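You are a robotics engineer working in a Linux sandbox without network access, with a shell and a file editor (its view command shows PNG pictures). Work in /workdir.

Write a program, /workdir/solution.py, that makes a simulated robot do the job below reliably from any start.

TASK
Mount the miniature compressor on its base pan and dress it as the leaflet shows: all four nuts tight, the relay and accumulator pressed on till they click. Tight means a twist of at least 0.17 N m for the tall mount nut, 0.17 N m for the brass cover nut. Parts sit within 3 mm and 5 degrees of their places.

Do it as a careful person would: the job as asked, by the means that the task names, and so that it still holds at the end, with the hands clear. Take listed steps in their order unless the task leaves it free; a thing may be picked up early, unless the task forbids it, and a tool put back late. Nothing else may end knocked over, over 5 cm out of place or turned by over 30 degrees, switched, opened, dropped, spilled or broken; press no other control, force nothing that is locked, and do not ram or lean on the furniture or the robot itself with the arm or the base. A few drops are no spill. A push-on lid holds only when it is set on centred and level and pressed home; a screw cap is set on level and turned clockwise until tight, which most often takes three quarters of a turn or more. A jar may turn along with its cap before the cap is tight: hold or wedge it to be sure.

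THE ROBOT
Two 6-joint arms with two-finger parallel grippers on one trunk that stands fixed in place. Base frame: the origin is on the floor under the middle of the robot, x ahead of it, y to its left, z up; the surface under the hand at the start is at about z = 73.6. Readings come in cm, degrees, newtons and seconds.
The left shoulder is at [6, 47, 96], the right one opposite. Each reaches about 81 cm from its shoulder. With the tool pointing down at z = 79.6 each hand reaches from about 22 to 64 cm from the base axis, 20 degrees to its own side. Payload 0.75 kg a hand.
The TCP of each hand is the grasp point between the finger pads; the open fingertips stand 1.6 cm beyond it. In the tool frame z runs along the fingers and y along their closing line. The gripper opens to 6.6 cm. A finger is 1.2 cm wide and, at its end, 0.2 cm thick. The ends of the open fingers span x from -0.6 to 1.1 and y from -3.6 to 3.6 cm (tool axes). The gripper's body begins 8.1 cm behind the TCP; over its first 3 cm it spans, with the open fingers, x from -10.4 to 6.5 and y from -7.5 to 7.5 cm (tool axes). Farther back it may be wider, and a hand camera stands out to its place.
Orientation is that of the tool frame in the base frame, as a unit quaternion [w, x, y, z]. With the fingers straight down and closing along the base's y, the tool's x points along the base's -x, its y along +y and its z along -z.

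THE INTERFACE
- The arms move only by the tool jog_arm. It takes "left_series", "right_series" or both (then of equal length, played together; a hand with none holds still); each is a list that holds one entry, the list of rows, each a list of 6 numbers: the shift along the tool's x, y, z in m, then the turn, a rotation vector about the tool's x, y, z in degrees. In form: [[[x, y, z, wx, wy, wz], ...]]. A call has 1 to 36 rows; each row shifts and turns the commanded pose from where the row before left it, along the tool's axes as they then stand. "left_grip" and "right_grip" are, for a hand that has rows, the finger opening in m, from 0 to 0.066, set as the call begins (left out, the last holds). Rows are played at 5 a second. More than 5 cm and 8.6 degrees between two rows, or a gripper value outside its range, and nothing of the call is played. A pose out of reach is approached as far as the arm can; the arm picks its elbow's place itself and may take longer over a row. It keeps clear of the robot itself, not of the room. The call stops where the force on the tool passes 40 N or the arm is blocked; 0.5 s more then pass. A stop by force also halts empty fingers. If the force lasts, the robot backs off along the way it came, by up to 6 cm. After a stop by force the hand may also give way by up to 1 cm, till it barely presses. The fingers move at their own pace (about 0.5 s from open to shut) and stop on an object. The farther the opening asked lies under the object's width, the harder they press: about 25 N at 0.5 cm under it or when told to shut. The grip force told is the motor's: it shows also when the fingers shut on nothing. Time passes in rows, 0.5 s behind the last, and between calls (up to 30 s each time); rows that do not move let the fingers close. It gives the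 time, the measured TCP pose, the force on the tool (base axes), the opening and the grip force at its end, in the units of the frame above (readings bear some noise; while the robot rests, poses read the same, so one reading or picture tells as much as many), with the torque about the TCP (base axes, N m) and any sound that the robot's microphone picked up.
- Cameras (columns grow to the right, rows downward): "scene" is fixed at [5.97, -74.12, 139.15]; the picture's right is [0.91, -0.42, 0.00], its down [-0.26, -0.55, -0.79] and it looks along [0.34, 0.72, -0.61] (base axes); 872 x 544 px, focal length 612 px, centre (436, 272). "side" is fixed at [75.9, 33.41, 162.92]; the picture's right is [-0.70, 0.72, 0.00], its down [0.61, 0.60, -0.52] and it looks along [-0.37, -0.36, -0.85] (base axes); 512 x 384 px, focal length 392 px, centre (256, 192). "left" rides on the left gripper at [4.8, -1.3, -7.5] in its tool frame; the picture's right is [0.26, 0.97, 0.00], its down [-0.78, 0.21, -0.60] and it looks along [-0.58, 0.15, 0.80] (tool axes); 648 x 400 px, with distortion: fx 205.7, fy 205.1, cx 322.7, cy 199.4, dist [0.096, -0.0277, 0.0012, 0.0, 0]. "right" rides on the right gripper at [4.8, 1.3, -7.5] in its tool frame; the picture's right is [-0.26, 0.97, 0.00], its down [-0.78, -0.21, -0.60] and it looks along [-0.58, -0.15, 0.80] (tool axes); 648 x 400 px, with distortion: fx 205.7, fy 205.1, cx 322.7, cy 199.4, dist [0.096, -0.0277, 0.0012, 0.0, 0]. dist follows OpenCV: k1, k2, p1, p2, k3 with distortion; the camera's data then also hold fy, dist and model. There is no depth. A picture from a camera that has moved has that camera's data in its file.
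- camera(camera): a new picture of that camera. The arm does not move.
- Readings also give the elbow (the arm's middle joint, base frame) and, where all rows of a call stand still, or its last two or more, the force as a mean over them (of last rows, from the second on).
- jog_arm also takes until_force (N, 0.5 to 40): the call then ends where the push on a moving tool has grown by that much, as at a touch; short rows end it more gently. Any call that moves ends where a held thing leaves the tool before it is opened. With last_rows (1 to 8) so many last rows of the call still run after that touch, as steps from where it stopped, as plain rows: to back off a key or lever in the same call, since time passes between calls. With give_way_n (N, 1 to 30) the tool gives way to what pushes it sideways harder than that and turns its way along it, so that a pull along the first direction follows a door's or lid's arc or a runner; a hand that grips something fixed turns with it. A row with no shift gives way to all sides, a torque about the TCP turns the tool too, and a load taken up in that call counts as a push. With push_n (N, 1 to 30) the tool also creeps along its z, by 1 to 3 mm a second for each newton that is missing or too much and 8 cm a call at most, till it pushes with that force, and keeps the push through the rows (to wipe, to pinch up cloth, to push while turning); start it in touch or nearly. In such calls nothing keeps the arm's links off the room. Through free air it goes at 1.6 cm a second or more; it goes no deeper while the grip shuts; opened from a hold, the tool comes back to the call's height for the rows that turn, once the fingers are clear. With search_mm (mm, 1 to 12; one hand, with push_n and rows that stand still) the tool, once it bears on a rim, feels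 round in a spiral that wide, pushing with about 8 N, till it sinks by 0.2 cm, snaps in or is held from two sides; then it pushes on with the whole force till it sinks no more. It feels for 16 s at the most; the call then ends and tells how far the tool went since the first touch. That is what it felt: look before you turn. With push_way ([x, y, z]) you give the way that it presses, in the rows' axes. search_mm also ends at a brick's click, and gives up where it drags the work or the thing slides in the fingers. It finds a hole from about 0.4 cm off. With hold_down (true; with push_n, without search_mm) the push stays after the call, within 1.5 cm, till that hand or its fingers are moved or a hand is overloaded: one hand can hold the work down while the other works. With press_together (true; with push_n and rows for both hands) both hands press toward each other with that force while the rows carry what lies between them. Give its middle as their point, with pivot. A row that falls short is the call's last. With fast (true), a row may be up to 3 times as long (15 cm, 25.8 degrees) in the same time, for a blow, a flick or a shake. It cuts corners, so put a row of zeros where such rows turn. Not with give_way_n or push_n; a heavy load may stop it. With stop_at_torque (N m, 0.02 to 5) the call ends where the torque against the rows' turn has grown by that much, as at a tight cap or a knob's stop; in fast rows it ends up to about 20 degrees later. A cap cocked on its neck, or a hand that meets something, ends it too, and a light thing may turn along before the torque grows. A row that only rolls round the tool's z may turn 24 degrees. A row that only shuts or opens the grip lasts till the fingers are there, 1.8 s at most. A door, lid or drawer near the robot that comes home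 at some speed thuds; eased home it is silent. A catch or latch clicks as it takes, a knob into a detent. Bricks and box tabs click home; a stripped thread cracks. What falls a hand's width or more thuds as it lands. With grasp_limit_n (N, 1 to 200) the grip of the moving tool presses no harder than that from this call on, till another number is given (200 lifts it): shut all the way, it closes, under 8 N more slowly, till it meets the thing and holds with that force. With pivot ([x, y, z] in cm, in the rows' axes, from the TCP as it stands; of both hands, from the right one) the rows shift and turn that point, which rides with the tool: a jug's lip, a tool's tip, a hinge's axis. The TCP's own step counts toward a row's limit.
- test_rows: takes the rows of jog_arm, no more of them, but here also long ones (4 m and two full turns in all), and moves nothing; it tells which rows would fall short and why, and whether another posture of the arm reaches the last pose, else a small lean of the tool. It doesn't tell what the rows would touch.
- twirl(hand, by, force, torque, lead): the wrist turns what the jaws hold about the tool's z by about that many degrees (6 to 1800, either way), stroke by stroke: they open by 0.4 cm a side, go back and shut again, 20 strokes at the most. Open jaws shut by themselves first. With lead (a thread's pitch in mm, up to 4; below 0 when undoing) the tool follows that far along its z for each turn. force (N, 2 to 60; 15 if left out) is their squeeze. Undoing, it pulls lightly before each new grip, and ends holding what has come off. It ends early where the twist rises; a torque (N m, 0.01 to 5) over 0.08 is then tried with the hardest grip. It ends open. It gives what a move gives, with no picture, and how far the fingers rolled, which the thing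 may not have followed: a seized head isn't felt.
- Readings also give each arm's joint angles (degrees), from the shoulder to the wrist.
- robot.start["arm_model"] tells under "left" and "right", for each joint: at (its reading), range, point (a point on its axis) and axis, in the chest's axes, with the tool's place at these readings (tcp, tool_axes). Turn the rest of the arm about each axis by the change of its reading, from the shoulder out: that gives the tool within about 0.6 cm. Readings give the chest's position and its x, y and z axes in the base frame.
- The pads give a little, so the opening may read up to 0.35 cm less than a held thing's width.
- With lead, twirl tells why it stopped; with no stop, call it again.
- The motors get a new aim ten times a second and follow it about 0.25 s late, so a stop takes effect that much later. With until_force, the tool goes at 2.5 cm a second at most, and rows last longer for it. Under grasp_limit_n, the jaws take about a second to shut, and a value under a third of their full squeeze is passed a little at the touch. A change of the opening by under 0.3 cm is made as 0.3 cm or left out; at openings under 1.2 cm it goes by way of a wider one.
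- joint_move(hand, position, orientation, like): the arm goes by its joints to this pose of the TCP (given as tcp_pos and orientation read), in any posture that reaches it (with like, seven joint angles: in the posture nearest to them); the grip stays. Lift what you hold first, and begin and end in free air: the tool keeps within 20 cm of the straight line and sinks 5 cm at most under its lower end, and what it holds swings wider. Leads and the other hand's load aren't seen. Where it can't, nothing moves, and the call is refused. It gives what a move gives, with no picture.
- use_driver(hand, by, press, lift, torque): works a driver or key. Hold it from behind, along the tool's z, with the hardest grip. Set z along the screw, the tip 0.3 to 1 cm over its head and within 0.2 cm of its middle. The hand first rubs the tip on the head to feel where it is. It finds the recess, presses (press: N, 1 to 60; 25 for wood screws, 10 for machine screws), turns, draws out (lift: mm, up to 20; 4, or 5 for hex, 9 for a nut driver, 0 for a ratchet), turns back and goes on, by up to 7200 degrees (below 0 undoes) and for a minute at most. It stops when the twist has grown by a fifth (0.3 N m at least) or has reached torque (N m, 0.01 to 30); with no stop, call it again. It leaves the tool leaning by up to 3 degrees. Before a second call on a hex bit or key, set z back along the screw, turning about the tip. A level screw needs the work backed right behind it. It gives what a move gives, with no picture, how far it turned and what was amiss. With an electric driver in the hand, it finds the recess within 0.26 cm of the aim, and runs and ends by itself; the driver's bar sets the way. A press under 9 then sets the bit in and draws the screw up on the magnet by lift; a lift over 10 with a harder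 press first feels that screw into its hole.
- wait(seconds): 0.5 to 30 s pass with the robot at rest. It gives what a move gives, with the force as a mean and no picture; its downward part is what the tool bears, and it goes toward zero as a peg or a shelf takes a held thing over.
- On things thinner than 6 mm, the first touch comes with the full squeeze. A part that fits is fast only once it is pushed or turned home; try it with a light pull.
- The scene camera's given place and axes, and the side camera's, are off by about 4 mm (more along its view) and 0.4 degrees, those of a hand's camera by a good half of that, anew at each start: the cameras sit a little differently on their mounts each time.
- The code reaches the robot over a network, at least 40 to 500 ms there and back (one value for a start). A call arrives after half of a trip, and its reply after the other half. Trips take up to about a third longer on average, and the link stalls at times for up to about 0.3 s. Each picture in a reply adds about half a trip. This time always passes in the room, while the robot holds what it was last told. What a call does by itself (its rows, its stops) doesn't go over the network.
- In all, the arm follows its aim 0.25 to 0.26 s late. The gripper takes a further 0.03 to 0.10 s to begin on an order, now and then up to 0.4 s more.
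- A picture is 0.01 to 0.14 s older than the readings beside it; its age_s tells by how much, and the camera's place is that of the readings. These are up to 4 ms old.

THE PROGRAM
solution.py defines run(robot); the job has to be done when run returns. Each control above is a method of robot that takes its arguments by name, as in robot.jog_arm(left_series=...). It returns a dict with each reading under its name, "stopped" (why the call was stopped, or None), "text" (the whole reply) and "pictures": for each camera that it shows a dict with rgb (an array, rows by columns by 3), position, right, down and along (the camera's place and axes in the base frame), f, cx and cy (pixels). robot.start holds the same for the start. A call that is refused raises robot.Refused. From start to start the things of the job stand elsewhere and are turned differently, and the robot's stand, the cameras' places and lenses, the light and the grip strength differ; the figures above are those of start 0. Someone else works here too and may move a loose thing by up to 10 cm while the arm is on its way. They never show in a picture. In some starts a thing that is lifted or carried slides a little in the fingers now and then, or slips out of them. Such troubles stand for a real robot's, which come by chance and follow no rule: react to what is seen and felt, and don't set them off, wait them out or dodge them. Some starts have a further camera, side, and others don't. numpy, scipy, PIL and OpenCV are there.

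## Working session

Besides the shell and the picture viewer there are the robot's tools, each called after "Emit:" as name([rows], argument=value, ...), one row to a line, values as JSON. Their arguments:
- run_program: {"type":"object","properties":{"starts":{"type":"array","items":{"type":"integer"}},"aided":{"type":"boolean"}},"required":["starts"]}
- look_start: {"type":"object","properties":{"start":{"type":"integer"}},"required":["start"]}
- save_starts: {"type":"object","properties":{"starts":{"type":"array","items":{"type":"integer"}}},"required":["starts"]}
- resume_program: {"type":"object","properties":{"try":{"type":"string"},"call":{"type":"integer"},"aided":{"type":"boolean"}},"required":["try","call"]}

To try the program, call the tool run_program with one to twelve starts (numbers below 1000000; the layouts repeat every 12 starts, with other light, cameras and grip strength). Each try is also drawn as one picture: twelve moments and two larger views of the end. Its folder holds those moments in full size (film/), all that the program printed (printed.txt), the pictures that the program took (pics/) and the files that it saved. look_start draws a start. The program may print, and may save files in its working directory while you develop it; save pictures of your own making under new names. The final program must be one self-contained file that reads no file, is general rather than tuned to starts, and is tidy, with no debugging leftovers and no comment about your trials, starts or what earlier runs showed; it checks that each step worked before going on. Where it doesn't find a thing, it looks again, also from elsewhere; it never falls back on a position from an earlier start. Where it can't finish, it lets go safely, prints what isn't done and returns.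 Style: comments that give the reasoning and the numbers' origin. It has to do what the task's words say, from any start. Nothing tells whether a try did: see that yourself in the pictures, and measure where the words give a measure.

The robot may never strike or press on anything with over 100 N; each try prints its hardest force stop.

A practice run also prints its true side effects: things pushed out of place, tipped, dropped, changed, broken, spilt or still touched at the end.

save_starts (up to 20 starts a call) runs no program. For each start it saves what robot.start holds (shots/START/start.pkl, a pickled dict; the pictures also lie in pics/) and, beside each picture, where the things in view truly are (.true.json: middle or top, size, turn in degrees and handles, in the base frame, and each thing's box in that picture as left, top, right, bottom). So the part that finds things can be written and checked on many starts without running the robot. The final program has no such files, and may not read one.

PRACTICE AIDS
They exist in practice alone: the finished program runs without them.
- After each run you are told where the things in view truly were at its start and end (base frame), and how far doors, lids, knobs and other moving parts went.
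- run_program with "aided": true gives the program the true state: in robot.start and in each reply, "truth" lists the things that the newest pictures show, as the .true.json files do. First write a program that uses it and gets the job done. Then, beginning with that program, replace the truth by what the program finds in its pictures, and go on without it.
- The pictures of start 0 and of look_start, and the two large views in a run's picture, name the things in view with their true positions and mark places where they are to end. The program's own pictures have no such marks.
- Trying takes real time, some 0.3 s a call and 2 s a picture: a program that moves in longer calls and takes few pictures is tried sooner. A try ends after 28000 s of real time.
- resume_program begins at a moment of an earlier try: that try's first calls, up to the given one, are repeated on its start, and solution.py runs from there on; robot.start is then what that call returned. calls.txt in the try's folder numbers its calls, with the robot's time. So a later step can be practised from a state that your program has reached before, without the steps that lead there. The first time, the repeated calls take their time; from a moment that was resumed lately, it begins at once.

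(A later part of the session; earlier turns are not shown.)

```bash
cd /workdir && cat src/60_room.py src/65_finding.py
```

```text
# ---------------------------------------------------------------------------------------------
# What is known of the room, and where a hand has space in it.
# ---------------------------------------------------------------------------------------------

class Room:
    def __init__(self):
        self.board, self.pan, self.parts = None, None, []
        self.clutter = np.zeros((0, 3))    # points on the leaflet and on whatever else stands around

    def things(self, without=()):
        return [thing for thing in (self.board, self.pan, *self.parts) if thing and thing not in without]

    def ground(self, points):
        """The height under these points of the pan's floor, the board or the table."""
        own = apply(inverse(self.board.T), points)
        above = -BOARD_THICKNESS * (np.abs(own[..., :2]) > BOARD_HALF).any(-1)
        in_pan = (np.abs(apply(inverse(self.pan.T), points)[..., :2]) < PAN_HALF).all(-1)
        return np.asarray(points)[..., 2] - own[..., 2] + np.where(in_pan, PAN_FLOOR, above)

    def taken(self, point, margin):
        """Whether a known thing fills the place."""
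        return (np.linalg.norm((self.clutter - point)[:, :2], axis=1).min(initial=9) < 1.2
                or any((solid.faces @ [*apply(inverse(thing.T), point), 1]).max() < margin
                       for thing in self.things() for solid in thing.shape.solids))

    def sights(self, views, thing, centre=None, radius=None):
        centre = thing.at if centre is None else centre
        radius = radius or np.linalg.norm(thing.shape.skin, axis=1).max()
        return [Sight(view, centre, radius, self.things([thing])) for view in views]


class Space:
    """The free space for a hand, as the room stands now."""

    def __init__(self, room, without=()):
        self.room = room
        self.points = np.vstack([room.clutter] + [apply(thing.T, thing.shape.skin) for thing in room.things(without)])

    def gaps(self, T, solids):
        """For each solid, given in the tool frame, its distance from everything."""
        own = apply(inverse(T), self.points)
        own = own[(np.abs(own - [-2, 0, -6]) < [16, 13, 20]).all(1)]
        faces, firsts = stacked(solids)
        gaps = np.maximum.reduceat(faces[:, :3] @ own.T + faces[:, 3:], firsts).min(1, initial=20)
        corners = apply(T, np.vstack([solid.corners for solid in solids]))
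        firsts = np.cumsum([0] + [len(solid.corners) for solid in solids[:-1]])
        return np.minimum(gaps, np.minimum.reduceat(corners[:, 2] - self.room.ground(corners), firsts))

    def clearance(self, T, opening, load=()):
        """The hand's least distance from everything. Its body is known less well than its
        fingers, and is given 3 mm more."""
        gaps = self.gaps(T, [*gripper(opening), *load])
        gaps[2:6] -= 0.3
        return gaps.min()


def strain(arm, T):
    """How awkward a tool pose is for an arm: 0 well inside the joints' ranges, infinite out of
    reach. A nearly straight wrist is avoided too, since the forearm spins there."""
    q = arm.joints_for(T)
    if q is None or q[4] < 18:
        return math.inf
    slack = np.minimum(q - np.maximum(JOINT_LOW, [-180] * 4 + [18, -180]), JOINT_HIGH - q)
    return float((np.clip(1 - slack / 20, 0, 1) ** 2).sum()) + 0.3 * (q[5] / 170) ** 2 + (q[3] / 120) ** 2


def opening_for(kind, hold, slack=1.4):
    return min(FULLY_OPEN, kind.width(hold) + slack)


class Stance:
    """A pose of a part, with the best tool pose and its cost for each arm and each hold. The
    tool must also reach the pose that is rise cm higher."""

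    def __init__(self, kind, T, space, arms, rise=2.0, most_lean=56, slack=1.4, extra_cost=lambda arm, tool: 0):
        if len(kind.spins) > 1 and abs(T[2, 2]) < 0.99:
            level = unit(np.cross(UP, T[:3, 2]))
            T = pose(np.column_stack([np.cross(level, T[:3, 2]), level, T[:3, 2]]), T[:3, 3])
        self.kind, self.T, self.space, self.arms = kind, T, space, arms
        self.rise, self.most_lean, self.slack, self.extra_cost = rise, most_lean, slack, extra_cost

    def best_tool(self, arm, hold):
        """(cost, tool pose) for one way of holding the part."""
        options = []
        for tool in self.T @ np.array(self.kind.spins) @ inverse(hold):
            lean = math.degrees(math.acos(max(-1.0, min(1.0, -tool[2, 2]))))
            # The fingers close nearly level, or one of them would meet the ground first.
            if lean <= self.most_lean and abs(tool[2, 1]) < 0.45:
                cost = strain(arm, tool)
                if cost < math.inf:
                    cost = max(cost, strain(arm, shifted(tool, self.rise * UP))) + self.extra_cost(arm, tool)
                    options.append((cost + (lean / 50) ** 2 + 2 * abs(tool[2, 1]), tool))
        best = math.inf, None
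        for cost, tool in sorted(options, key=lambda option: option[0]):
            if cost >= best[0]:
                break
            gap = self.space.clearance(tool, opening_for(self.kind, hold, self.slack))
            cost += 8 * max(0.0, 0.4 - gap) if gap > 0.05 else math.inf
            if cost < best[0]:
                best = cost, tool
        return best

    def costs(self):
        return np.array([[self.best_tool(arm, hold)[0] for hold in self.kind.holds] for arm in self.arms])


def cheapest_route(start, goals, stops):
    """The first leg (arm, hold, stance) of the cheapest way from start to one of the goals,
    setting the part down and taking it anew at any of the stops. None if there is none."""
    def leg(a, b):
        costs = a.costs + b.costs
        arm, hold = np.unravel_index(costs.argmin(), costs.shape)
        return 1.5 + costs.min(), (a.arms[arm], a.kind.holds[hold], b)

    to_go = dict.fromkeys(goals, 0.0)
    for _ in range(3):
        for stop in stops:
            if stop not in goals:
                to_go[stop] = min(leg(stop, other)[0] + rest for other, rest in to_go.items())
    cost, first = min(((leg(start, other)[0] + rest, leg(start, other)[1]) for other, rest in to_go.items()),
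                      key=lambda option: option[0], default=(math.inf, None))
    return first if cost < math.inf else None


# ---------------------------------------------------------------------------------------------
# Finding the kit in calibrated views.
# ---------------------------------------------------------------------------------------------

def plane_grid(T, half_x, half_y, step):
    """Points in the xy plane of T, as an array with x along its rows and y along its columns."""
    x, y = np.meshgrid(np.arange(-half_x, half_x + step / 2, step), np.arange(-half_y, half_y + step / 2, step))
    return apply(T, np.dstack([x, y, 0 * x]))


def seen_colours(view, points):
    """The colours that a view has at a grid of points; NaN where it does not show them."""
    uv = view.project(points).astype(np.float32)
    shown = cv2.remap(view.free_mask(), uv, None, cv2.INTER_NEAREST)
    return np.where(shown[..., None], view.colours(uv), np.float32("nan"))


def middle_layer(layers):
    """The median over the layers that are not NaN."""
    layers = np.sort(layers, axis=0)
    return np.take_along_axis(layers, (~np.isnan(layers)).sum(0, keepdims=True) // 2, axis=0)[0]


def find_rectangle(views, T, half_area, half, yaws):
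    """The pose, in the xy plane of T, of a rectangle that stands out in the same way on all its
    sides. The median of all views laid on that plane is a picture from straight above."""
    step = 0.4
    points = plane_grid(T, *half_area, step)
    picture = np.log(middle_layer([seen_colours(view, points) for view in views]) + 10)
    picture -= 0.7 * picture.mean(2, keepdims=True)    # shadows change brightness more than hue
    size, sides = picture.shape[1::-1], np.round(np.divide(half, step)).astype(int)
    found = []
    for yaw in yaws:
        turn = cv2.getRotationMatrix2D((size[0] / 2, size[1] / 2), yaw, 1)
        turned = cv2.warpAffine(picture, turn, size, borderValue=[math.nan] * 3)
        steps = []
        for axis, along in ((1, 0), (0, 1)):
            slope = cv2.GaussianBlur(np.nan_to_num(np.gradient(turned, axis=axis)), (0, 0), 1)
            slope /= np.linalg.norm(slope, axis=2, keepdims=True) + 0.03
            slope = ndimage.uniform_filter1d(slope, 2 * sides[axis], axis=along, mode="constant")
            steps += [side * np.roll(slope, side * sides[along], axis) for side in (-1, 1)]
        agreeing = (np.array(steps) * unit(sum(steps))).sum(3)
        score = agreeing.mean(0) + agreeing.min(0)
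        row, column = np.unravel_index(score.argmax(), score.shape)
        middle = cv2.invertAffineTransform(turn) @ [column, row, 1] * step - half_area
        found.append((score.max(), T @ pose(rot_z(yaw), [*middle, 0])))
    return max(found, key=lambda option: option[0])[1]


def find_board(views, spots):
    """The kit board. Most spots at table height lie on the kit, about 1.3 cm above the board."""
    heights = spots[(spots[:, 2] > 55) & (spots[:, 2] < 90), 2]
    height = heights[(np.abs(heights - heights[:, None]) < 1.5).sum(0).argmax()] - 1.3
    T = find_rectangle(views, pose(None, [52, 0, height]), (44, 66), BOARD_HALF, np.arange(-36, 37, 1.5))
    sights = [Sight(view, None, None, []) for view in views]
    fits = [Fit(BOARD, shifted(T, rise * UP), sights).search((1.2, 1.2, 0), 0.3).refine([1, 1, 1, 0.3, 0.3, 2], 0.5)
            .refine([1, 1, 1, 0.3, 0.3, 2], 0.25) for rise in (-1.2, -0.3, 0.6)]
    fit = max(fits, key=lambda fit: fit.support)
    log("board", height, fit.T[:3, 3], heading(fit.T[:3, 0]), fit.T[:3, 2] * 57, *[f.support for f in fits])
    if fit.support < 0.4:
        raise Trouble("the kit board was not found")
    return Thing(BOARD, fit.T)


def find_pan(room, views):
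    """The base pan, by the nearly square patch of bright floor that its coil leaves free."""
    T = find_rectangle(views, room.board.T @ pose(None, PAN_RIM * UP), (28, 40), (9.2, 10), range(-90, 90, 3))
    sights = [Sight(view, None, None, []) for view in views]
    fits = [Fit(PAN, T @ pose(rot_z(yaw)) @ pose(None, [0, 1.5, -PAN_RIM]), sights).search((1.2, 1.2, 0), 0.3)
            .refine(SLIDING, 0.4).refine(SLIDING, 0.2) for yaw in (0, 90, 180, 270)]
    fit = max(fits, key=lambda fit: fit.support)
    log("pan", apply(inverse(room.board.T), fit.T[:3, 3]), heading(fit.T[:3, 0]), *[f.support for f in fits])
    if fit.support < 0.4:
        raise Trouble("the base pan was not found")
    return Thing(PAN, fit.T)


def find_blobs(room, views):
    """(place, tint) of whatever differs from its surroundings on all sides, on and round the
    board, the clearest first. A tint is brightness, redness and blueness against the board's."""
    step, layers = 0.3, []
    points = plane_grid(room.board.T, *(BOARD_HALF + 15), step)[:, 30:]    # the table ends 5 cm before the board
    bare = np.abs(room.ground(points) - points[..., 2]) < 0.1
    points[..., 2] = ndimage.gaussian_filter(room.ground(points), 3) + 1.1
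    for view in views:
        layer = np.log(seen_colours(view, points) + 8)
        sample = layer[bare & ~np.isnan(layer[..., 0])]
        if len(sample) > 1500:
            layers.append(layer - np.percentile(sample, 60, axis=0).astype(np.float32))
    red, green, blue = cv2.split(cv2.GaussianBlur(np.nan_to_num(middle_layer(layers)), (0, 0), 0.7))
    tints = np.dstack([(red + green + blue) / 3, red - green, blue - green])
    middles = cv2.medianBlur(tints, 5)
    found = []
    for radii in (range(3, 8), range(6, 14)):
        contrast = np.min([np.max([np.linalg.norm((np.roll(tints, np.round(r * way[:2]).astype(int), (0, 1)) - middles)
                                                  * np.float32([1, 2.5, 2.5]), axis=2) for r in radii], axis=0)
                           for way in ring(1, 0, 12)], axis=0)
        contrast = cv2.GaussianBlur(contrast, (0, 0), radii[0] / 2)
        peaks = np.argwhere((contrast == ndimage.maximum_filter(contrast, 7)) & (contrast > 0.04))
        found += [(contrast[i, j], points[i, j], middles[i, j]) for i, j in peaks]
    blobs = []
    for _, place, tint in sorted(found, key=lambda blob: -blob[0]):
        if all(norm(place - other) > 1.2 for other, _ in blobs):
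            blobs.append((place, tint))
    return blobs


# For each kind: how many the kit has, its usual tint, and how far the tint strays with the light.
KIT = {COMPRESSOR: (1, (-1.3, 0.03, 0.04), (1.1, 0.35, 0.2)),
       BUSH: (3, (-0.7, 0.71, -0.09), (0.6, 0.3, 0.2)),
       RELAY: (1, (-0.5, -0.35, 0.57), (0.6, 0.3, 0.25)),
       BRASS_NUT: (1, (-0.35, 0.08, -0.5), (0.8, 0.2, 0.4)),
       ACCUMULATOR: (1, (-1.2, -0.05, 0.11), (0.8, 0.12, 0.12)),
       MOUNT: (3, (-1.3, -0.04, 0.11), (0.8, 0.12, 0.12)),
       TALL_NUT: (3, (-0.4, -0.05, 0.03), (0.8, 0.1, 0.16)),
       COVER: (1, (-0.6, -0.05, 0.09), (0.9, 0.1, 0.14)),
       PROTECTOR: (1, (-0.1, -0.01, 0.0), (0.6, 0.08, 0.12))}


def rests(room, kind, place, reach, yaw_step):
    """The ways in which a part may rest near a place: on an end, on its side, or tipped over the
    board's edge."""
    board, poses, flips = room.board.T, [], [0] if kind.rubber else [0, 180]
    around = room.ground(place + ring(reach + 0.3, 0))
    for level in [around.mean()] if np.ptp(around) < 0.4 else [around.min(), around.max()]:
        under = pose(board[:3, :3], [*place[:2], level])
        poses += [under @ pose(rot_x(flip), -kind.foot) for flip in flips]
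        poses += [under @ pose(rot_z(yaw) @ rot_y(90), kind.radius * UP) for yaw in range(0, 360, yaw_step)]
    own = apply(inverse(board), place)
    for axis in np.flatnonzero(np.abs(np.abs(own[:2]) - BOARD_HALF - kind.radius / 2) < kind.radius / 2 + reach):
        tilt = math.asin(BOARD_THICKNESS / (1.45 * kind.radius))
        R = board[:3, :3] @ rot(np.cross(UP, np.eye(3)[axis]) * math.copysign(math.degrees(tilt), own[axis]))
        rise = kind.radius * math.sin(tilt) - kind.foot[2] * math.cos(tilt) - BOARD_THICKNESS - own[2]
        poses += [pose(R @ rot_x(flip), place + rise * UP) for flip in flips]
    return poses


def fit_part(room, kind, place, reach, sights):
    """The best fit of a part, however it rests, within reach of a place."""
    def refined(fits):
        fits = sorted(fits, key=lambda fit: -fit.gain)[:4]
        return max((fit.refine(LOOSE, 0.2) for fit in fits), key=lambda fit: fit.gain)

    best = refined(Fit(kind.shape, T, sights).search((reach, reach, 0), max(0.18, reach / 6))
                   for T in rests(room, kind, place, reach, 24))
    if not kind.rubber:
        best = refined(Fit(kind.shape, best.T @ pose(rot_x(flip)), sights).search((0.1, 0.1, 0.6), 0.1, best.T[:3, :3])
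                       for flip in (0, 180))
    return best.refine(LOOSE, 0.15)


def fit_compressor(core):
    """How the compressor is turned: the feet tell it but for thirds of a turn, the socket which."""
    fit = max((Fit(COMPRESSOR.shape, core.T @ pose(rot_z(yaw)), core.sights[:5]).search((0, 0, 0), 0.4)
               for yaw in range(0, 360, 5)), key=lambda fit: fit.gain)
    return max((Fit(COMPRESSOR.shape, fit.T @ pose(rot_z(yaw)), core.sights).refine([0.3, 0.3, 0.3, 2, 2, 4], 0.3)
                for yaw in (0, 120, 240)), key=lambda fit: fit.gain)


def recognise(room, kind, place, views):
    """The best fit of a kind of part near a blob, in the nearest views that show the place. A
    quick search comes first and rules most blobs out."""
    sights = room.sights(sorted(views, key=lambda view: norm(view.eye - place))[:13], None, place, 2 * kind.radius + 2)
    sights = [sight for sight in sights if sight.shows(place + ring(kind.radius, 0.5, 6)).sum() >= 4][:6]
    reach, shape = 1.3 * kind.radius, CORE if kind is COMPRESSOR else kind.shape
    poses = [T for T in rests(room, kind, place, reach, 72) if T[2, 2] > (0.8 if kind.radius > 2 else -0.5)]
    fit = max((Fit(shape, T, sights[:3]).search((reach, reach, 0), max(0.28, reach / 8)) for T in poses),
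              key=lambda fit: fit.gain)
    fit = Fit(shape, fit.T, sights).refine(LOOSE, 0.35)
    if fit.support < 0.22:
        return fit
    return fit_compressor(fit) if kind is COMPRESSOR else fit_part(room, kind, fit.T[:3, 3], 0.7, sights)


def find_parts(room, views):
    """Add to the room the parts of the kit that it lacks. A clear fit is taken at once, a faint
    one only if no blob gives a better one."""
    blobs = find_blobs(room, views)
    for kind, (count, usual, stray) in KIT.items():
        faint = []

        def lacking():
            return count - sum(part.kind is kind for part in room.parts)

        def add(fit):
            if lacking() and not room.taken(apply(fit.T, kind.middle), 0.4):
                room.parts.append(Thing(kind.shape, fit.T, kind))
                log("found", kind.name, apply(inverse(room.board.T), fit.T[:3, 3]), angle(fit.T[:3, 2], UP), fit.support, len(fit.sights), "tried", len(faint), max([0.0] + [f.support for f in faint if norm(f.T[:3, 3] - fit.T[:3, 3]) > 2]))

        for place, tint in blobs:
            if lacking() and (np.abs(tint - usual) < stray).all() and not room.taken(place, 0.2):
                fit = recognise(room, kind, place, views)
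                if fit.support > 0.9 and len(fit.sights) >= 4:
                    add(fit)
                elif len(fit.sights) >= 2:
                    faint.append(fit)
        for fit in sorted(faint, key=lambda fit: -fit.gain):
            if fit.support > 0.25:
                add(fit)


def find_clutter(room, spots):
    """Points on what stands round the board: clusters of spots, and the whole sheet of the
    leaflet, taken as the plane that holds the most spots behind the board."""
    own = apply(inverse(room.board.T), spots)
    own = own[(own[:, 2] > 0.5) & (np.abs(own) < [70, 80, 45]).all(1) & (np.abs(own[:, :2]) > BOARD_HALF + [5, 8]).any(1)
              & (own[:, 0] > -BOARD_HALF[0])]
    points = [own[spatial.cKDTree(own).query(own, 3)[0][:, 2] < 3]]
    behind, sheet = own[(own[:, 0] > BOARD_HALF[0]) & (np.abs(own[:, 1]) < BOARD_HALF[1])], []
    for a, b, c in np.random.default_rng(0).choice(behind, (200, 3)) if len(behind) else []:
        normal = unit(np.cross(b - a, c - a))
        near = behind[np.abs((behind - a) @ normal) < 0.5]
        if abs(normal[0]) > 0.5 and len(near) > len(sheet):
            sheet = near
    if len(sheet) >= 12:
        normal = np.linalg.svd(sheet - sheet.mean(0), full_matrices=False)[2][2]
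        level = unit(np.cross(UP, normal))
        frame = pose(np.column_stack([level, np.cross(normal, level), normal]), sheet.mean(0))
        low, high = np.percentile(apply(inverse(frame), sheet), [1, 99], axis=0)
        # The print ends up to 4 cm short of the sheet's edges.
        points.append(plane_grid(frame @ pose(None, (low + high) / 2), *((high - low)[:2] / 2 + 4), 1.5).reshape(-1, 3))
        log("leaflet", len(sheet), len(behind), len(points[0]), normal, points[1].min(0), points[1].max(0))
    return apply(room.board.T, np.vstack(points))
```

```bash
cd /workdir && cat src/70_hands.py dev/devlib.py dev/xlib.py dev/e10.py
```

```text
# ---------------------------------------------------------------------------------------------
# Going about the room, looking at things, taking them and setting them down.
# ---------------------------------------------------------------------------------------------

# Joint angles that hold a hand high and to its own side, out of the other's way.
PARK = np.array([-10.0, -15.0, 100.0, 0.0, 95.0, 0.0])


class Hands:
    def __init__(self, robot):
        self.robot, self.room = robot, Room()
        self.arms = [Arm(robot, hand) for hand in HANDS]

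    def other(self, arm):
        return self.arms[arm is self.arms[0]]

    # Going about

    def way_to(self, arm, goal):
        """Joint readings along the lowest arch to the goal that keeps clear of everything. Low,
        because a part may slip from the fingers."""
        space = Space(self.room, [arm.held])
        load = [solid.at(arm.hold) for solid in arm.held.shape.solids] if arm.held else []
        ends = [arm.q, goal]
        margin = min(1.5, 0.7 * min(space.clearance(arm.tool_at(q), arm.opening, load) for q in ends) - 0.1)
        for lift in (0, 2, 4, 7, 10, 14, 19, 25):
            vias = [arm.joints_for(shifted(arm.tool_at(q), UP * max(0.0, min(
                lift, lift + min(arm.tool_at(end)[2, 3] for end in ends) - arm.tool_at(q)[2, 3]))), strict=False)
                for q in ends]
            vias = np.clip(vias, np.maximum(JOINT_LOW, [-180] * 4 + [15, -180]) - 3, JOINT_HIGH + 3)
            way = []
            for a, b in zip([arm.q, *vias], [*vias, goal]):
                if np.abs(b - a).max() > 0.3:
                    count = math.ceil(np.abs((b - a) / [3.0, 3.0, 4.0, 5.0, 5.0, 7.0]).max())
                    way += [a + t * (b - a) for t in eased(count)]
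            if all(space.clearance(arm.tool_at(q), arm.opening, load) > margin for q in way):
                return way or [goal]
        raise Trouble("no free way for the %s hand" % arm.hand)

    def travel_joints(self, arm, goal):
        if not arm.command_known:
            arm.restate(arm.command)
        if arm.follow(self.way_to(arm, goal))["stopped"]:
            raise Trouble("the %s hand was stopped on its way" % arm.hand)

    def park(self, arm):
        if np.abs(arm.q - PARK).max() > 5:
            self.travel_joints(arm, PARK)

    def travel(self, arm, T):
        self.park(self.other(arm))
        self.travel_joints(arm, np.clip(arm.joints_for(T, strict=False), JOINT_LOW - 5, JOINT_HIGH + 3))

    # Looking

    def viewpoints(self, arm, centre, distance, subject):
        """(strain, tool pose, line of sight) for poses from which this hand's camera sees centre."""
        space, options = Space(self.room, [arm.held]), []
        load = [solid.at(arm.hold) for solid in arm.held.shape.solids] if arm.held else []
        screens = [solid.at(thing.T) for thing in self.room.things([subject, arm.held]) for solid in thing.shape.solids]
        outward = rot_z(heading(centre - arm.chain.shoulder))
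        for lean, roll, off_axis in itertools.product((0, 25, 50), range(-135, 136, 45), (5, 30)):
            R = outward @ rot_y(180 - lean) @ rot_z(roll)
            sight = R @ rot_y(-off_axis)[:, 2]
            eye = centre - distance * sight
            tool = pose(R, eye - R @ arm.mount[:3, 3])
            cost = strain(arm, tool)
            if (cost < math.inf and sight[2] < -0.45 and space.clearance(tool, arm.opening, load) > 1.5
                    and not hidden(centre[None], eye, screens, 0.0)[0]):
                options.append((cost, tool, sight))
        return options

    def look_round(self, centre, subject=None, count=3, distance=15.0, arm=None):
        """Pictures of a place from sides as different as the hand can reach."""
        arm = arm or min(self.arms, key=lambda arm: norm(centre - arm.chain.shoulder))
        for farther in (0, 4, 9, 16):
            options = self.viewpoints(arm, centre, distance + farther, subject)
            if len(options) >= count + 2:
                break
        if not options:
            raise Trouble("no place from which to look")
        chosen = max(itertools.combinations(options[::1 + len(options) // 22], min(count, len(options))),
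                     key=lambda group: min((norm(a[2] - b[2]) for a, b in itertools.combinations(group, 2)), default=0)
                     - 0.05 * sum(option[0] for option in group))
        tools, views = [option[1] for option in chosen], []
        while tools:
            tools.sort(key=lambda tool: -np.abs(arm.joints_for(tool) - arm.q).sum())
            self.travel(arm, tools.pop())
            views.append(arm.look())
        return views

    def refit(self, thing, views, spread, reach=0.45, axes=np.eye(3)):
        """A thing's fit near where it is thought to be. Other edges may mimic its own, so a fit
        farther off has to be clearly the better one."""
        sights = self.room.sights(views, thing)
        fit = Fit(thing.shape, thing.T, sights).refine(spread, 0.15, axes)
        moved = Fit(thing.shape, thing.T, sights).search(np.minimum(reach, 2 * np.array(spread[:3])), 0.15, axes)
        distance = norm(moved.T[:3, 3] - thing.at)
        if distance and moved.refine(spread, 0.15, axes).support > fit.support + 0.15 * distance:
            fit = moved
        log("  refit", thing.kind.name if thing.kind else "pan", (fit.T[:3, 3] - thing.at) @ axes, rotvec(fit.T[:3, :3] @ thing.T[:3, :3].T) @ axes, fit.support, fit.count, snap(fit))
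        return fit

    def check_hold(self, arm, view=None):
        """See how the part sits in the fingers; it may have slid since it was taken."""
        part = arm.held
        if abs(arm.opening + 0.15 - part.kind.width(arm.hold)) > 0.45:
            raise Trouble("the %s is not in the fingers" % part.kind.name)
        view = view or arm.look()
        part.T = view.tool @ arm.hold
        fit = self.refit(part, [view], [0.3, 0.05, 0.3, 2, 8, 2], 0.6, view.tool[:3, :3])
        if fit.support < 0.3:
            raise Trouble("the %s does not sit in the fingers as it should" % part.kind.name)
        # One picture misjudges the part's distance by up to 2 mm, but alike each time. So while
        # nothing has slid, the distance is kept as it was taken, and the misjudgement is noted.
        sight, shift = unit(part.at - view.eye), fit.T[:3, 3] - part.at
        if norm(np.cross(shift, sight)) < 0.12:
            arm.depth_error = shift @ sight
        part.T = shifted(fit.T, -arm.depth_error * sight)
        arm.hold = inverse(view.tool) @ part.T

    # Taking and setting down

    def take(self, arm, part, hold):
        kind = part.kind
        stance = Stance(kind, part.T, Space(self.room, [] if kind is COMPRESSOR else [part]), self.arms)
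        tool = stance.best_tool(arm, hold)[1]
        grip = inverse(part.T) @ tool
        back = (10.0 if kind is COMPRESSOR else 4.0) * unit(UP - 2 * tool[:3, 2])
        self.travel(arm, shifted(tool, back))
        arm.set_opening(max(4.0, opening_for(kind, hold)))
        fit = self.refit(part, [arm.look()], [0.3, 0.3, 0.03, 1, 1, 2])
        if fit.support < 0.3 or norm(fit.T[:3, 3] - part.at) > 0.8:
            raise Trouble("the %s is not where it was" % kind.name)
        part.T = fit.T
        tool = part.T @ grip
        arm.glide(shifted(tool, 0.55 * back), 0.8, opening=opening_for(kind, hold))
        arm.settle(shifted(tool, 0.55 * back), within=0.15, within_height=0.4)
        arm.glide(shifted(tool, 0.1 * UP), 0.5)
        arm.settle(tool, within=0.1, within_height=0.15)
        log("  take miss", arm.miss(tool))
        arm.held, arm.hold, arm.depth_error = part, inverse(arm.tool) @ part.T, 0.0
        arm.hold[1, 3] = 0.0
        arm.set_opening(0.0, grasp_limit_n=8 if kind.rubber else 200)
        arm.glide(shifted(arm.tool, 2.5 * UP), 0.5)
        self.check_hold(arm)

    def let_go(self, arm, rise, slack=1.4):
        """Open the fingers and draw them back."""
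        part, tool = arm.held, arm.tool
        part.T = tool @ arm.hold
        arm.set_opening(opening_for(part.kind, arm.hold, slack))
        arm.held = None
        arm.glide(shifted(tool, rise * UP), 0.8)

    def set_down(self, arm, stance):
        tool = stance.best_tool(arm, arm.hold)[1]
        if tool is None:
            raise Trouble("the %s has turned in the fingers" % arm.held.kind.name)
        self.travel(arm, shifted(tool, 2.0 * UP))
        arm.glide(shifted(tool, 0.4 * UP), 0.5)
        arm.glide(shifted(tool, -0.1 * UP), 0.2, free=False)
        log("  set down miss", arm.miss(tool))
        self.let_go(arm, 10.0 if stance.kind is COMPRESSOR else 3.5)

    def free_spots(self, part, keep_out=None):
        """Places on the board with room round them: some that both hands reach, some near each."""
        board, size = self.room.board, {COMPRESSOR: 6.5, ACCUMULATOR: 3.0}.get(part.kind, part.kind.radius)
        spots = apply(board.T, slab(*[np.arange(size + 1.5 - half, half - size - 1.5, 1.5) for half in BOARD_HALF], [0]))
        points = Space(self.room, [part]).points
        points = points[apply(inverse(board.T), points)[:, 2] > 0.1]
        free = spatial.cKDTree(points[:, :2]).query(spots[:, :2])[0] - size
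        if keep_out:
            free = np.minimum(free, keep_out(spots) - size)
        reaches = np.array([np.linalg.norm((spots - arm.chain.shoulder)[:, :2], axis=1) for arm in self.arms])
        chosen = []
        for reach in (reaches.max(0), *reaches):
            worth = np.where(free > 2.2, np.minimum(free, 5.0) - 0.5 * np.maximum(0, np.abs(reach - 48) - 4), -np.inf)
            for _ in range(3):
                for spot in chosen:
                    worth[np.linalg.norm(spots - spot, axis=1) < 4] = -np.inf
                if worth.max() > -np.inf:
                    chosen.append(spots[worth.argmax()])
        return chosen

    def stops(self, part, lying, keep_out=None):
        """Stances in which a part can be set down on its way."""
        kind, space = part.kind, Space(self.room, [part])
        if lying:
            rests = [pose(rot_z(yaw) @ rot_y(90), kind.radius * UP) for yaw in range(0, 360, 45)]
        else:
            rests = [pose(rot_z(yaw), -kind.foot) for yaw in range(0, 360, 30 if kind is COMPRESSOR else 360)]
        return [Stance(kind, pose(self.room.board.T[:3, :3], spot) @ rest, space, self.arms)
                for spot in self.free_spots(part, keep_out) for rest in rests]

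    def fetch(self, part, goal):
        """Get the part into a hand that can bring it to the goal, by way of the board if it has to
        change hands or be turned over. Returns that arm."""
        for _ in range(5):
            start = Stance(part.kind, part.T, Space(self.room, [] if part.kind is COMPRESSOR else [part]), self.arms)
            stops = self.stops(part, False)
            leg = cheapest_route(start, [goal], stops) or cheapest_route(start, [goal], stops + self.stops(part, True))
            if not leg:
                raise Trouble("no way to bring the %s to its place" % part.kind.name)
            arm, hold, stance = leg
            log("LEG", part.kind.name, part.at, arm.hand, hold[:3, 2], "goal" if stance is goal else "stop", stance.T[:3, 3], stance.T[:3, 2], "cpu", time.process_time())
            self.take(arm, part, hold)
            if stance is goal:
                return arm
            self.set_down(arm, stance)
        raise Trouble("the %s does not get nearer to its place" % part.kind.name)


import pickle, time, os, sys
np.set_printoptions(suppress=True, precision=2, linewidth=200)
def dump_views(views, name='views.pkl', **extra):
    out = []
    for v in views:
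        out.append(dict(hand=v.arm.hand, told=v.told, opening=v.opening, png=cv2.imencode('.png', v.rgb)[1], focal=v.focal, centre=v.centre, dist=v.dist, mount=v.arm.mount, errors=v.arm.errors))
    pickle.dump(dict(views=out, **extra), open(name, 'wb'))
def load_views(name):
    D = pickle.load(open(name, 'rb')); arms = {}; views = []
    for d in D['views']:
        h = d['hand']
        if h not in arms:
            a = arms[h] = Arm.__new__(Arm); a.hand = h; a.chain = Chain(h, [6, -47 * MIRROR[h], 96]); a.mount = d['mount']; a.set_errors(d['errors'])
        arms[h].opening = d['opening']
        views.append(View(arms[h], dict(rgb=cv2.imdecode(d['png'], 1), f=d['focal'][0], fy=d['focal'][1], cx=d['centre'][0] + .5, cy=d['centre'][1] + .5, dist=d['dist']), d['told']))
    return [arms[h] for h in HANDS if h in arms], views, D
LOG = None
def log(*a):
    s = ' '.join(f'{x:.2f}' if isinstance(x, (float, np.floating)) else str(x) for x in a)
    if LOG: LOG.write(s + '\n'); LOG.flush()
    else: print(s)
def overlay(fit, size=240, radius=None, centre=None, raw=False):
    ims=[]
    c = fit.T[:3,3] if centre is None else apply(fit.T, centre)
    radius = radius or 1.3*np.linalg.norm(np.vstack([s.corners for s in fit.shape.solids]), axis=1).max()
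    for s in fit.sights:
        v=s.view; d=c-v.eye; z=unit(d); x=unit(np.cross(z,UP+[1e-3,0,0])); y=np.cross(z,x)
        a=np.linspace(-radius,radius,size); X,Y=np.meshgrid(a,a)
        im=cv2.remap(v.rgb,v.project(c+X[...,None]*x+Y[...,None]*y).astype(np.float32),None,cv2.INTER_CUBIC)[...,::-1]
        im=(255*(im/255.)**0.75).astype(np.uint8).copy()
        o=Outline(s,fit.shape,fit.T)
        if o.count and not raw:
            g,cl=o.nearest_edges(0.02); r=o.points-v.eye; r=r/(r@z)[:,None]*norm(d)
            for p,ok in zip(r,(cl>0.3)&(abs(g)<0.02+0.7*o.pixel)):
                cv2.circle(im,(int((p@x/radius+1)/2*(size-1)*16),int((p@y/radius+1)/2*(size-1)*16)),14,(0,255,0) if ok else (255,0,255),-1,cv2.LINE_AA,4)
        ims.append(im)
    return ims
class Logged:
    """Wraps the robot: counts and logs calls."""
    def __init__(self, robot, n=0): self._r=robot; self.start=robot.start; self.Refused=robot.Refused; self.n=n; self.last=robot.start
    def __getstate__(self): return dict(n=self.n)
    def __setstate__(self, s): self.n=s['n']
    def __getattr__(self, name):
        if name.startswith('_'): raise AttributeError(name)
        def call(**kw):
            try: r=getattr(self._r,name)(**kw)
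            except self._r.Refused as e: log('   REFUSED',name,str(e)[:300]); raise
            self.n+=1
            if name!='camera':
                self.last=r
                hs=[kw['hand']] if 'hand' in kw else [h for h in HANDS if h+'_series' in kw]
                extra=[l for l in r['text'].split('\n') if l and not l.startswith(('left_','right_','clock','chest'))]
                for h in hs: log('     #',self.n,name,h[0],len(kw.get(h+'_series',[[]])[0]),{k:v for k,v in kw.items() if k not in(h+'_series','hand','position','orientation','like')} or '',r['clock'],r[h+'_tcp_pos'],'F',r[h+'_force'],'w',r[h+'_gripper_width'],r[h+'_grip_force'],r['stopped'] or '',' | '.join(extra)[:400])
            return r
        return call
SNAPS=[0]
def snap(fit):
    SNAPS[0]+=1; os.makedirs('snap',exist_ok=True)
    big=fit.shape is COMPRESSOR.shape
    ims=overlay(fit,360 if big or fit.shape is PAN else 200,10 if big else None,[0,0,4] if big else None)
    if ims: cv2.imwrite(f'snap/{SNAPS[0]:03d}.jpg',np.hstack(ims[:4]))
    return f'snap{SNAPS[0]}'
class _P(pickle.Pickler):
    def persistent_id(self,o):
        if isinstance(o,type) and globals().get(o.__name__) is o: return o.__name__
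        if type(o) is Kind: return next(k for k,v in globals().items() if v is o)
        if type(o) is Shape: return next((k if v is o else k+'.shape' for k,v in globals().items() if v is o or (type(v) is Kind and v.shape is o)),None)
class _U(pickle.Unpickler):
    def persistent_load(self,k): return eval(k)
def checkpoint(job,name):
    _P(open(f'ck_{job.robot.n}.pkl','wb')).dump(job); log('CHECKPOINT',name,job.robot.n,'cpu',time.process_time())
def restore(path,robot=None):
    job=_U(open(path,'rb')).load()
    if robot: job.robot.__init__(robot,job.robot.n)
    return job
def begin(robot,path):
    global LOG; LOG=open('log.txt','w')
    return restore('/workdir/runs/'+path,robot)
def hover(J,part,parent,seat,entry,most_lean=25,slack=1.0):
    goal=Stance(part.kind,parent.T@seat,Space(J.room,[part]),J.arms,rise=entry+3,most_lean=most_lean,slack=slack)
    a=J.fetch(part,goal); tool=goal.best_tool(a,a.hold)[1]
    J.travel(a,shifted(tool,UP*(entry+3)))
    v=a.look(); J.check_hold(a,v); parent.T=J.refit(parent,[v],[.04,.04,.02,.05,.05,.2]).T
    T=parent.T@seat; P=tool@a.hold
    if part.kind is not COMPRESSOR: T=pose(swing(P[:3,2],T[:3,2])@P[:3,:3],T[:3,3])
    tool=T@inverse(a.hold); pt=apply(a.hold,part.kind.foot)
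    a.glide(shifted(tool,UP*(entry+.5)),0.5); a.settle(shifted(tool,UP*(entry+.45)),pt); log('above',a.miss(tool,pt))
    return a,tool,pt
def near(J,kind,p): return min((t for t in J.room.parts if t.kind is kind),key=lambda t:norm(t.at[:2]-p))
def truth(J,name,p):
    t=[t for t in J.robot.last.get('truth',[]) if name in t['name']]
    if t: t=min(t,key=lambda t:norm(np.array(t['centre'])-p)); return t['centre'],t['yaw'],t['tilt'],{k:v for k,v in t.items() if k not in('name','centre','yaw','tilt','size','box','foot_top_z')}
def roll(a,by,still=0,opening=None,pace=24,**o):
    n=math.ceil(abs(by)/pace)
    if opening is not None: o[a.hand+'_grip']=opening/100
    r=a.note(a.robot.jog_arm(**{a.hand+'_series':[[[0]*6]*still+[[0,0,0,0,0,by/n]]*n]},**o)); a.command[5]+=by*MIRROR[a.hand]
    return r
SURVEY=[[25,-10,105,0,80,20],[15,-5,115,22,48,65],[45,19,71,-15,100,124],[45,16,88,20,52,75],[55,28,52,-8,108,45],[58,27,74,-32,88,15],[26,18,79,18,95,-55],[52,14,80,-15,62,-75],[55,10,104,-45,66,-105],[35,-15,122,5,40,-145]]
NAMES={'mount nut':TALL_NUT,'rubber mount':MOUNT,'bush':BUSH,'relay':RELAY,'brass':BRASS_NUT,'protector':PROTECTOR,'terminal':COVER,'miniature':COMPRESSOR,'accum':ACCUMULATOR}
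def run(robot):
    global LOG; LOG=open('log.txt','w')
    import json
    robot=Logged(robot); J=Hands(robot); views=[]
    for a in J.arms: a.restate(PARK)
    for a in J.arms:
        for q in SURVEY:
            a.restate(np.array(q,float)); a.play([a.command]); views.append(a.look())
        a.restate(PARK)
    F=[Features(v) for v in views]
    for g in (8,1,0.4): spots=calibrate(J.arms,F,g)
    S={}
    import glob
    for f in glob.glob('/workdir/shots/7/pics/*.true.json'):
        for t in json.load(open(f))['things']: S[(t['name'],tuple(t['centre'][:2]))]=t
    S=list(S.values()); R=J.room
    b=[t for t in S if 'board' in t['name']][0]
    B=pose(rot_z(b['yaw']+90),b['centre'][:2]+[b['foot_top_z'][0]+0.9])
    f=Fit(BOARD,B,[Sight(v,B[:3,3],1,[]) for v in views]).search((1.2,1.2,0.6),0.3).refine([1,1,1,1,1,2],0.4); log('board',f.T[:3,3]-B[:3,3],f.support)
    R.board=Thing(BOARD,f.T); off=f.T[:3,3]-B[:3,3]
    R.pan=Thing(PAN,f.T@pose(None,[4.06,1.5,0])); R.pan.T=J.refit(R.pan,views,[1,1,.02,.05,.05,2]).T
    R.clutter=spots[spots[:,2]>88]
    for t in S:
        for n,k in NAMES.items():
            if n in t['name']:
                p=np.array(t['centre'] if k is not COMPRESSOR else t['handles'][0][:2]+[t['foot_top_z'][0]])+off
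                R.parts.append(Thing(k.shape,pose(rot_z(t['yaw']+90),p),k)); R.parts[-1].tilt=t['tilt']
    for p in R.parts:
        sg=R.sights(sorted(views,key=lambda v:norm(v.eye-p.at))[:10],p)
        f=max((Fit(p.shape,pose(r,p.at),sg).search((.3,.3,.15),0.15) for r in ([rot_z(y)@rot_y(p.tilt) for y in range(0,360,15)] if p.tilt else [p.T[:3,:3]])),key=lambda f:f.gain).refine([1,1,1,2,2,5])
        log(p.kind.name,f.T[:3,3],f.T[:3,3]-p.at,f.T[:3,2],f.support); p.T=f.T
    checkpoint(J,'seen')
```

```bash
cd /workdir && cat dev/e11.py dev/e12.py dev/tl.py dev/t9.py dev/env.py rep.py lg snaps.py showtrue.py; cat dev/ff; ls runs; ls runs/021_start7 runs/009_start0
```

```text
def run(robot):
    J=begin(robot,'017_start7/ck_411.pkl'); R=J.room; a=J.arms[1]; m=a.held
    J.let_go(a,3,0.7); m.T=R.pan.T@pose(None,STUD_CIRCLE+FEET[2]+UP*6.1)
    c=near(J,COMPRESSOR,[0,0]); D=[]
    for kind,name,seat,entry in ((ACCUMULATOR,'accum',[-5.1,0,6.3],1.05),(PROTECTOR,'protector',[0,-1.5,8.8],0.6),(RELAY,'relay',[0,1.35,8.85],0.7),(COVER,'terminal',[0,0,9.3],3.8)):
        m=near(J,kind,[0,0])
        a,tool,pt=hover(J,m,c,pose(None,seat),entry,most_lean=56 if kind is ACCUMULATOR else 25)
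        checkpoint(J,'above '+name)
        for h in np.arange(entry,-2.1,-0.3):
            r=a.glide(shifted(tool,UP*h),0.2,start=shifted(tool,UP*(h+.3)),free=False); log('h',h,a.miss(tool,pt),a.force,a.opening,truth(J,name,c.at)[::2])
            D.append((a.command-a.q-GRAVITY_LEAD*gravity_loads(a.q),-(a.jacobian(a.q,np.zeros(3))*np.array([[.573]*3+[1]*3]).T).T@np.r_[a.force,a.moment]))
            if a.force[2]>(28 if kind in(ACCUMULATOR,RELAY) else 8) or r['stopped']: break
        a.glide(a.tool,free=False)
        J.let_go(a,5,1.0); m.T=J.refit(m,[a.look()],[.3,.3,.3,2,2,2]).T; log(apply(inverse(c.T),m.at),truth(J,name,c.at),truth(J,'miniat',c.at))
        checkpoint(J,name); pickle.dump(D,open('d.pkl','wb'))
def run(robot):
    J=begin(robot,'021_start7/ck_609.pkl'); R=J.room
    c=near(J,COMPRESSOR,[0,0]); a=J.arms[1]; m=a.held; name='brass'
    def rep(s): log(s,a.q[5],a.tool[:3,3],a.force,a.moment,a.opening,truth(J,name,c.at)[:3])
    P=a.tool@a.hold; C=pose(None,P[:3,3]); rep('on')
    a.glide(C@pose(rot(-60*c.axis))@inverse(C)@shifted(a.tool,-0.1*UP),2,free=False); rep('started')
    a.glide(a.tool,free=False)
    a.set_opening(3.3); rep('open'); a.held=None
    tool=pose(a.tool[:3,:3],P[:3,3]+1.3*UP)
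    a.glide(tool,0.3); a.settle(tool,np.zeros(3)); rep('centred')
    roll(a,-90-a.q[5]); rep('back')
    for i in range(16):
        r=roll(a,180,6,0,grasp_limit_n=7,stop_at_torque=0.1); rep(i)
        if r['stopped']: break
        roll(a,-180,3,3.3); rep('back')
    checkpoint(J,'stopped')
    roll(a,0.01,6,3.3); rep('open')
    roll(a,0.01,6,0,grasp_limit_n=200); rep('shut')
    for i in range(20):
        roll(a,1.0); rep('t')
    roll(a,0.01,6,3.3); rep('open')
from env import *
import lay,env
NAMES={'mount nut':TALL_NUT,'rubber mount':MOUNT,'bush':BUSH,'relay':RELAY,'brass':BRASS_NUT,'protector':PROTECTOR,'terminal':COVER,'miniature':COMPRESSOR,'accum':ACCUMULATOR}
def case(s):
    arms,V,D=load_views(f'../runs/009_start{s}/views.pkl')
    R=Room(); B,P=pickle.load(open(f'bp{s}.pkl','rb')); R.board=Thing(BOARD,B); R.pan=Thing(PAN,P)
    S=list(lay.things(s).values())
    b=[t for t in S if 'board' in t['name']]; p=[t for t in S if 'base pan' in t['name']]
    Rz=rot_z(heading(B[:3,0]))
    TB=pose(Rz,b[0]['centre'][:2]+[b[0]['foot_top_z'][0]+.9]) if b else pose(Rz,p[0]['centre'][:2]+[p[0]['foot_top_z'][0]])@pose(None,[-3.9,-1.5,0])
    T=[(k,apply(B@inverse(TB),t['handles'][0][:2]+[t['foot_top_z'][0]] if k is COMPRESSOR else t['centre']),t['tilt']) for t in S for n,k in NAMES.items() if n in t['name']]
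    return arms,V,D['spots'],R,T
from tl import *
import sys
env.LOG=open(f'/tmp/f{sys.argv[1]}.txt','w')
for s in range(int(sys.argv[1]),12,2):
    arms,V,sp,R,T=case(s); t=time.process_time(); env.log('L',s); R.clutter=find_clutter(R,sp); find_parts(R,V); bad=[]
    for k,p,tilt in T:
        m=min((m for m in R.parts if m.kind is k),key=lambda m:norm(m.at-p),default=None)
        if not m or norm(m.at-p)>0.5 or abs(angle(m.axis,UP)-tilt)>8: bad.append((k.name,m and round(norm(m.at-p),1),m and round(angle(m.axis,UP)),tilt))
    print(s,round(time.process_time()-t,1),bad,flush=True)
    env._P(open(f'room{s}.pkl','wb')).dump(R)
import glob as _g, json
for _f in sorted(_g.glob('/workdir/src/*.py'))+['/workdir/dev/devlib.py']: exec(compile(open(_f).read(),_f,'exec'))
from plot import plot, grid
import glob
def show(ims,c=None,name='a'):
    cv2.imwrite(f'/workdir/v/{name}.png', grid(ims,c) if c else ims)
def view_from(J,path,opening):
    j=json.load(open('/workdir/runs/'+path+'.json')); j['rgb']=cv2.imread('/workdir/runs/'+path+'.png')[...,::-1]
    a=J.arms['right' in path]; a.opening=opening
    u,_,vt=np.linalg.svd(np.column_stack([j["right"],j["down"],j["along"]]))
    return View(a,j,pose(u@vt,j['position']))
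def rep(f,a,b,n=1):
    import glob
    f=glob.glob(f'/workdir/src/{f}*')[0] if '/' not in f else '/workdir/'+f
    s=open(f).read()
    assert s.count(a)==n or (n==0 and a in s),(f,s.count(a),a)
    open(f,'w').write(s.replace(a,b))
def cut(f,a,z,b):
    import glob
    f=glob.glob(f'/workdir/src/{f}*')[0] if '/' not in f else '/workdir/'+f
    s=open(f).read(); assert s.count(a)==1,(f,s.count(a),a)
    i=s.index(a); j=s.index(z,i+1) if z else len(s)
    open(f,'w').write(s[:i]+b+s[j:])
#!/bin/bash
# lg RUN [from] [to]: the log without clutter
sed -e 's/[a-z]* joints allow[^]]*\]//' -e 's/^     #/#/' -e 's/jog_arm/j/' -e 's/\(\.[0-9][0-9][0-9]\)[0-9]*/\1/g' -e 's/  */ /g' /workdir/runs/$1/log.txt | awk -v a=${2:-0} -v b=${3:-99999} '/^# /{n=$2} n>=a&&n<=b'
import sys,cv2,glob,numpy as np
d=glob.glob(f'/workdir/runs/{sys.argv[1]}')[0]; fs=sorted(glob.glob(d+'/snap/*.jpg'))
if len(sys.argv)>2:
    want=set()
    for a in sys.argv[2:]:
        lo,_,hi=a.partition('-'); want|=set(range(int(lo),int(hi or lo)+1))
    fs=[f for f in fs if int(f[-7:-4]) in want]
W=1600; out=np.zeros((2400,W,3),np.uint8); x=y=h=0; wm=0
for f in fs:
    im=cv2.imread(f); cv2.putText(im,f[-7:-4],(2,14),0,0.5,(0,255,255))
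    if x+im.shape[1]>W: x=0; y+=h; h=0
    if y+im.shape[0]>2400: break
    out[y:y+im.shape[0],x:x+im.shape[1]]=im; x+=im.shape[1]; h=max(h,im.shape[0]); wm=max(wm,x)
cv2.imwrite('/workdir/v/a.png',out[:y+h,:wm])
import json,sys,glob
for s in sys.argv[1:]:
    seen={}
    for f in sorted(glob.glob(f'shots/{s}/pics/*.true.json')):
        d=json.load(open(f))
        for k in d:
            if k not in('time_s','things'): print(k,d[k])
        for t in d['things']:
            t=dict(t); t.pop('box',None)
            seen[(t['name'],tuple(t.get('centre',t.get('top',[]))))]=t
    print('== start',s)
    for k in sorted(seen): 
        t=seen[k]; print('  ',t.pop('name'),*[f'{a}={b}' for a,b in t.items()])
cat /tmp/f?.txt | grep found | sed 's/\[.*\]//' | awk '{k=$2; s[k]=s[k] " " $(NF-4); w[k]=w[k] " " $NF} END{for(k in s){print k, s[k]; if(k!="red"&&k!="tall"&&k!="rubber")print "   other",w[k]}}'
002_start0
003_start0
003_start12
004_start0
005_start0
006_start0
007_start0
008_start0
009_start0
009_start1
009_start10
009_start11
009_start2
009_start3
009_start4
009_start5
009_start6
009_start7
009_start8
009_start9
010_start0
011_start0
012_start1
012_start5
013_start7
014_start7
015_start7
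016_start7
017_start7
018_start7
019_start7
020_start7
021_start7
022_start7
023_start7
024_start7
025_start7
runs/009_start0:
calls.txt
film
film.png
pics
printed.txt
solution.py
views.pkl

runs/021_start7:
calls.txt
ck_492.pkl
ck_498.pkl
ck_538.pkl
ck_551.pkl
ck_572.pkl
ck_591.pkl
ck_605.pkl
ck_609.pkl
film
film.png
log.txt
pics
printed.txt
snap
solution.py
```

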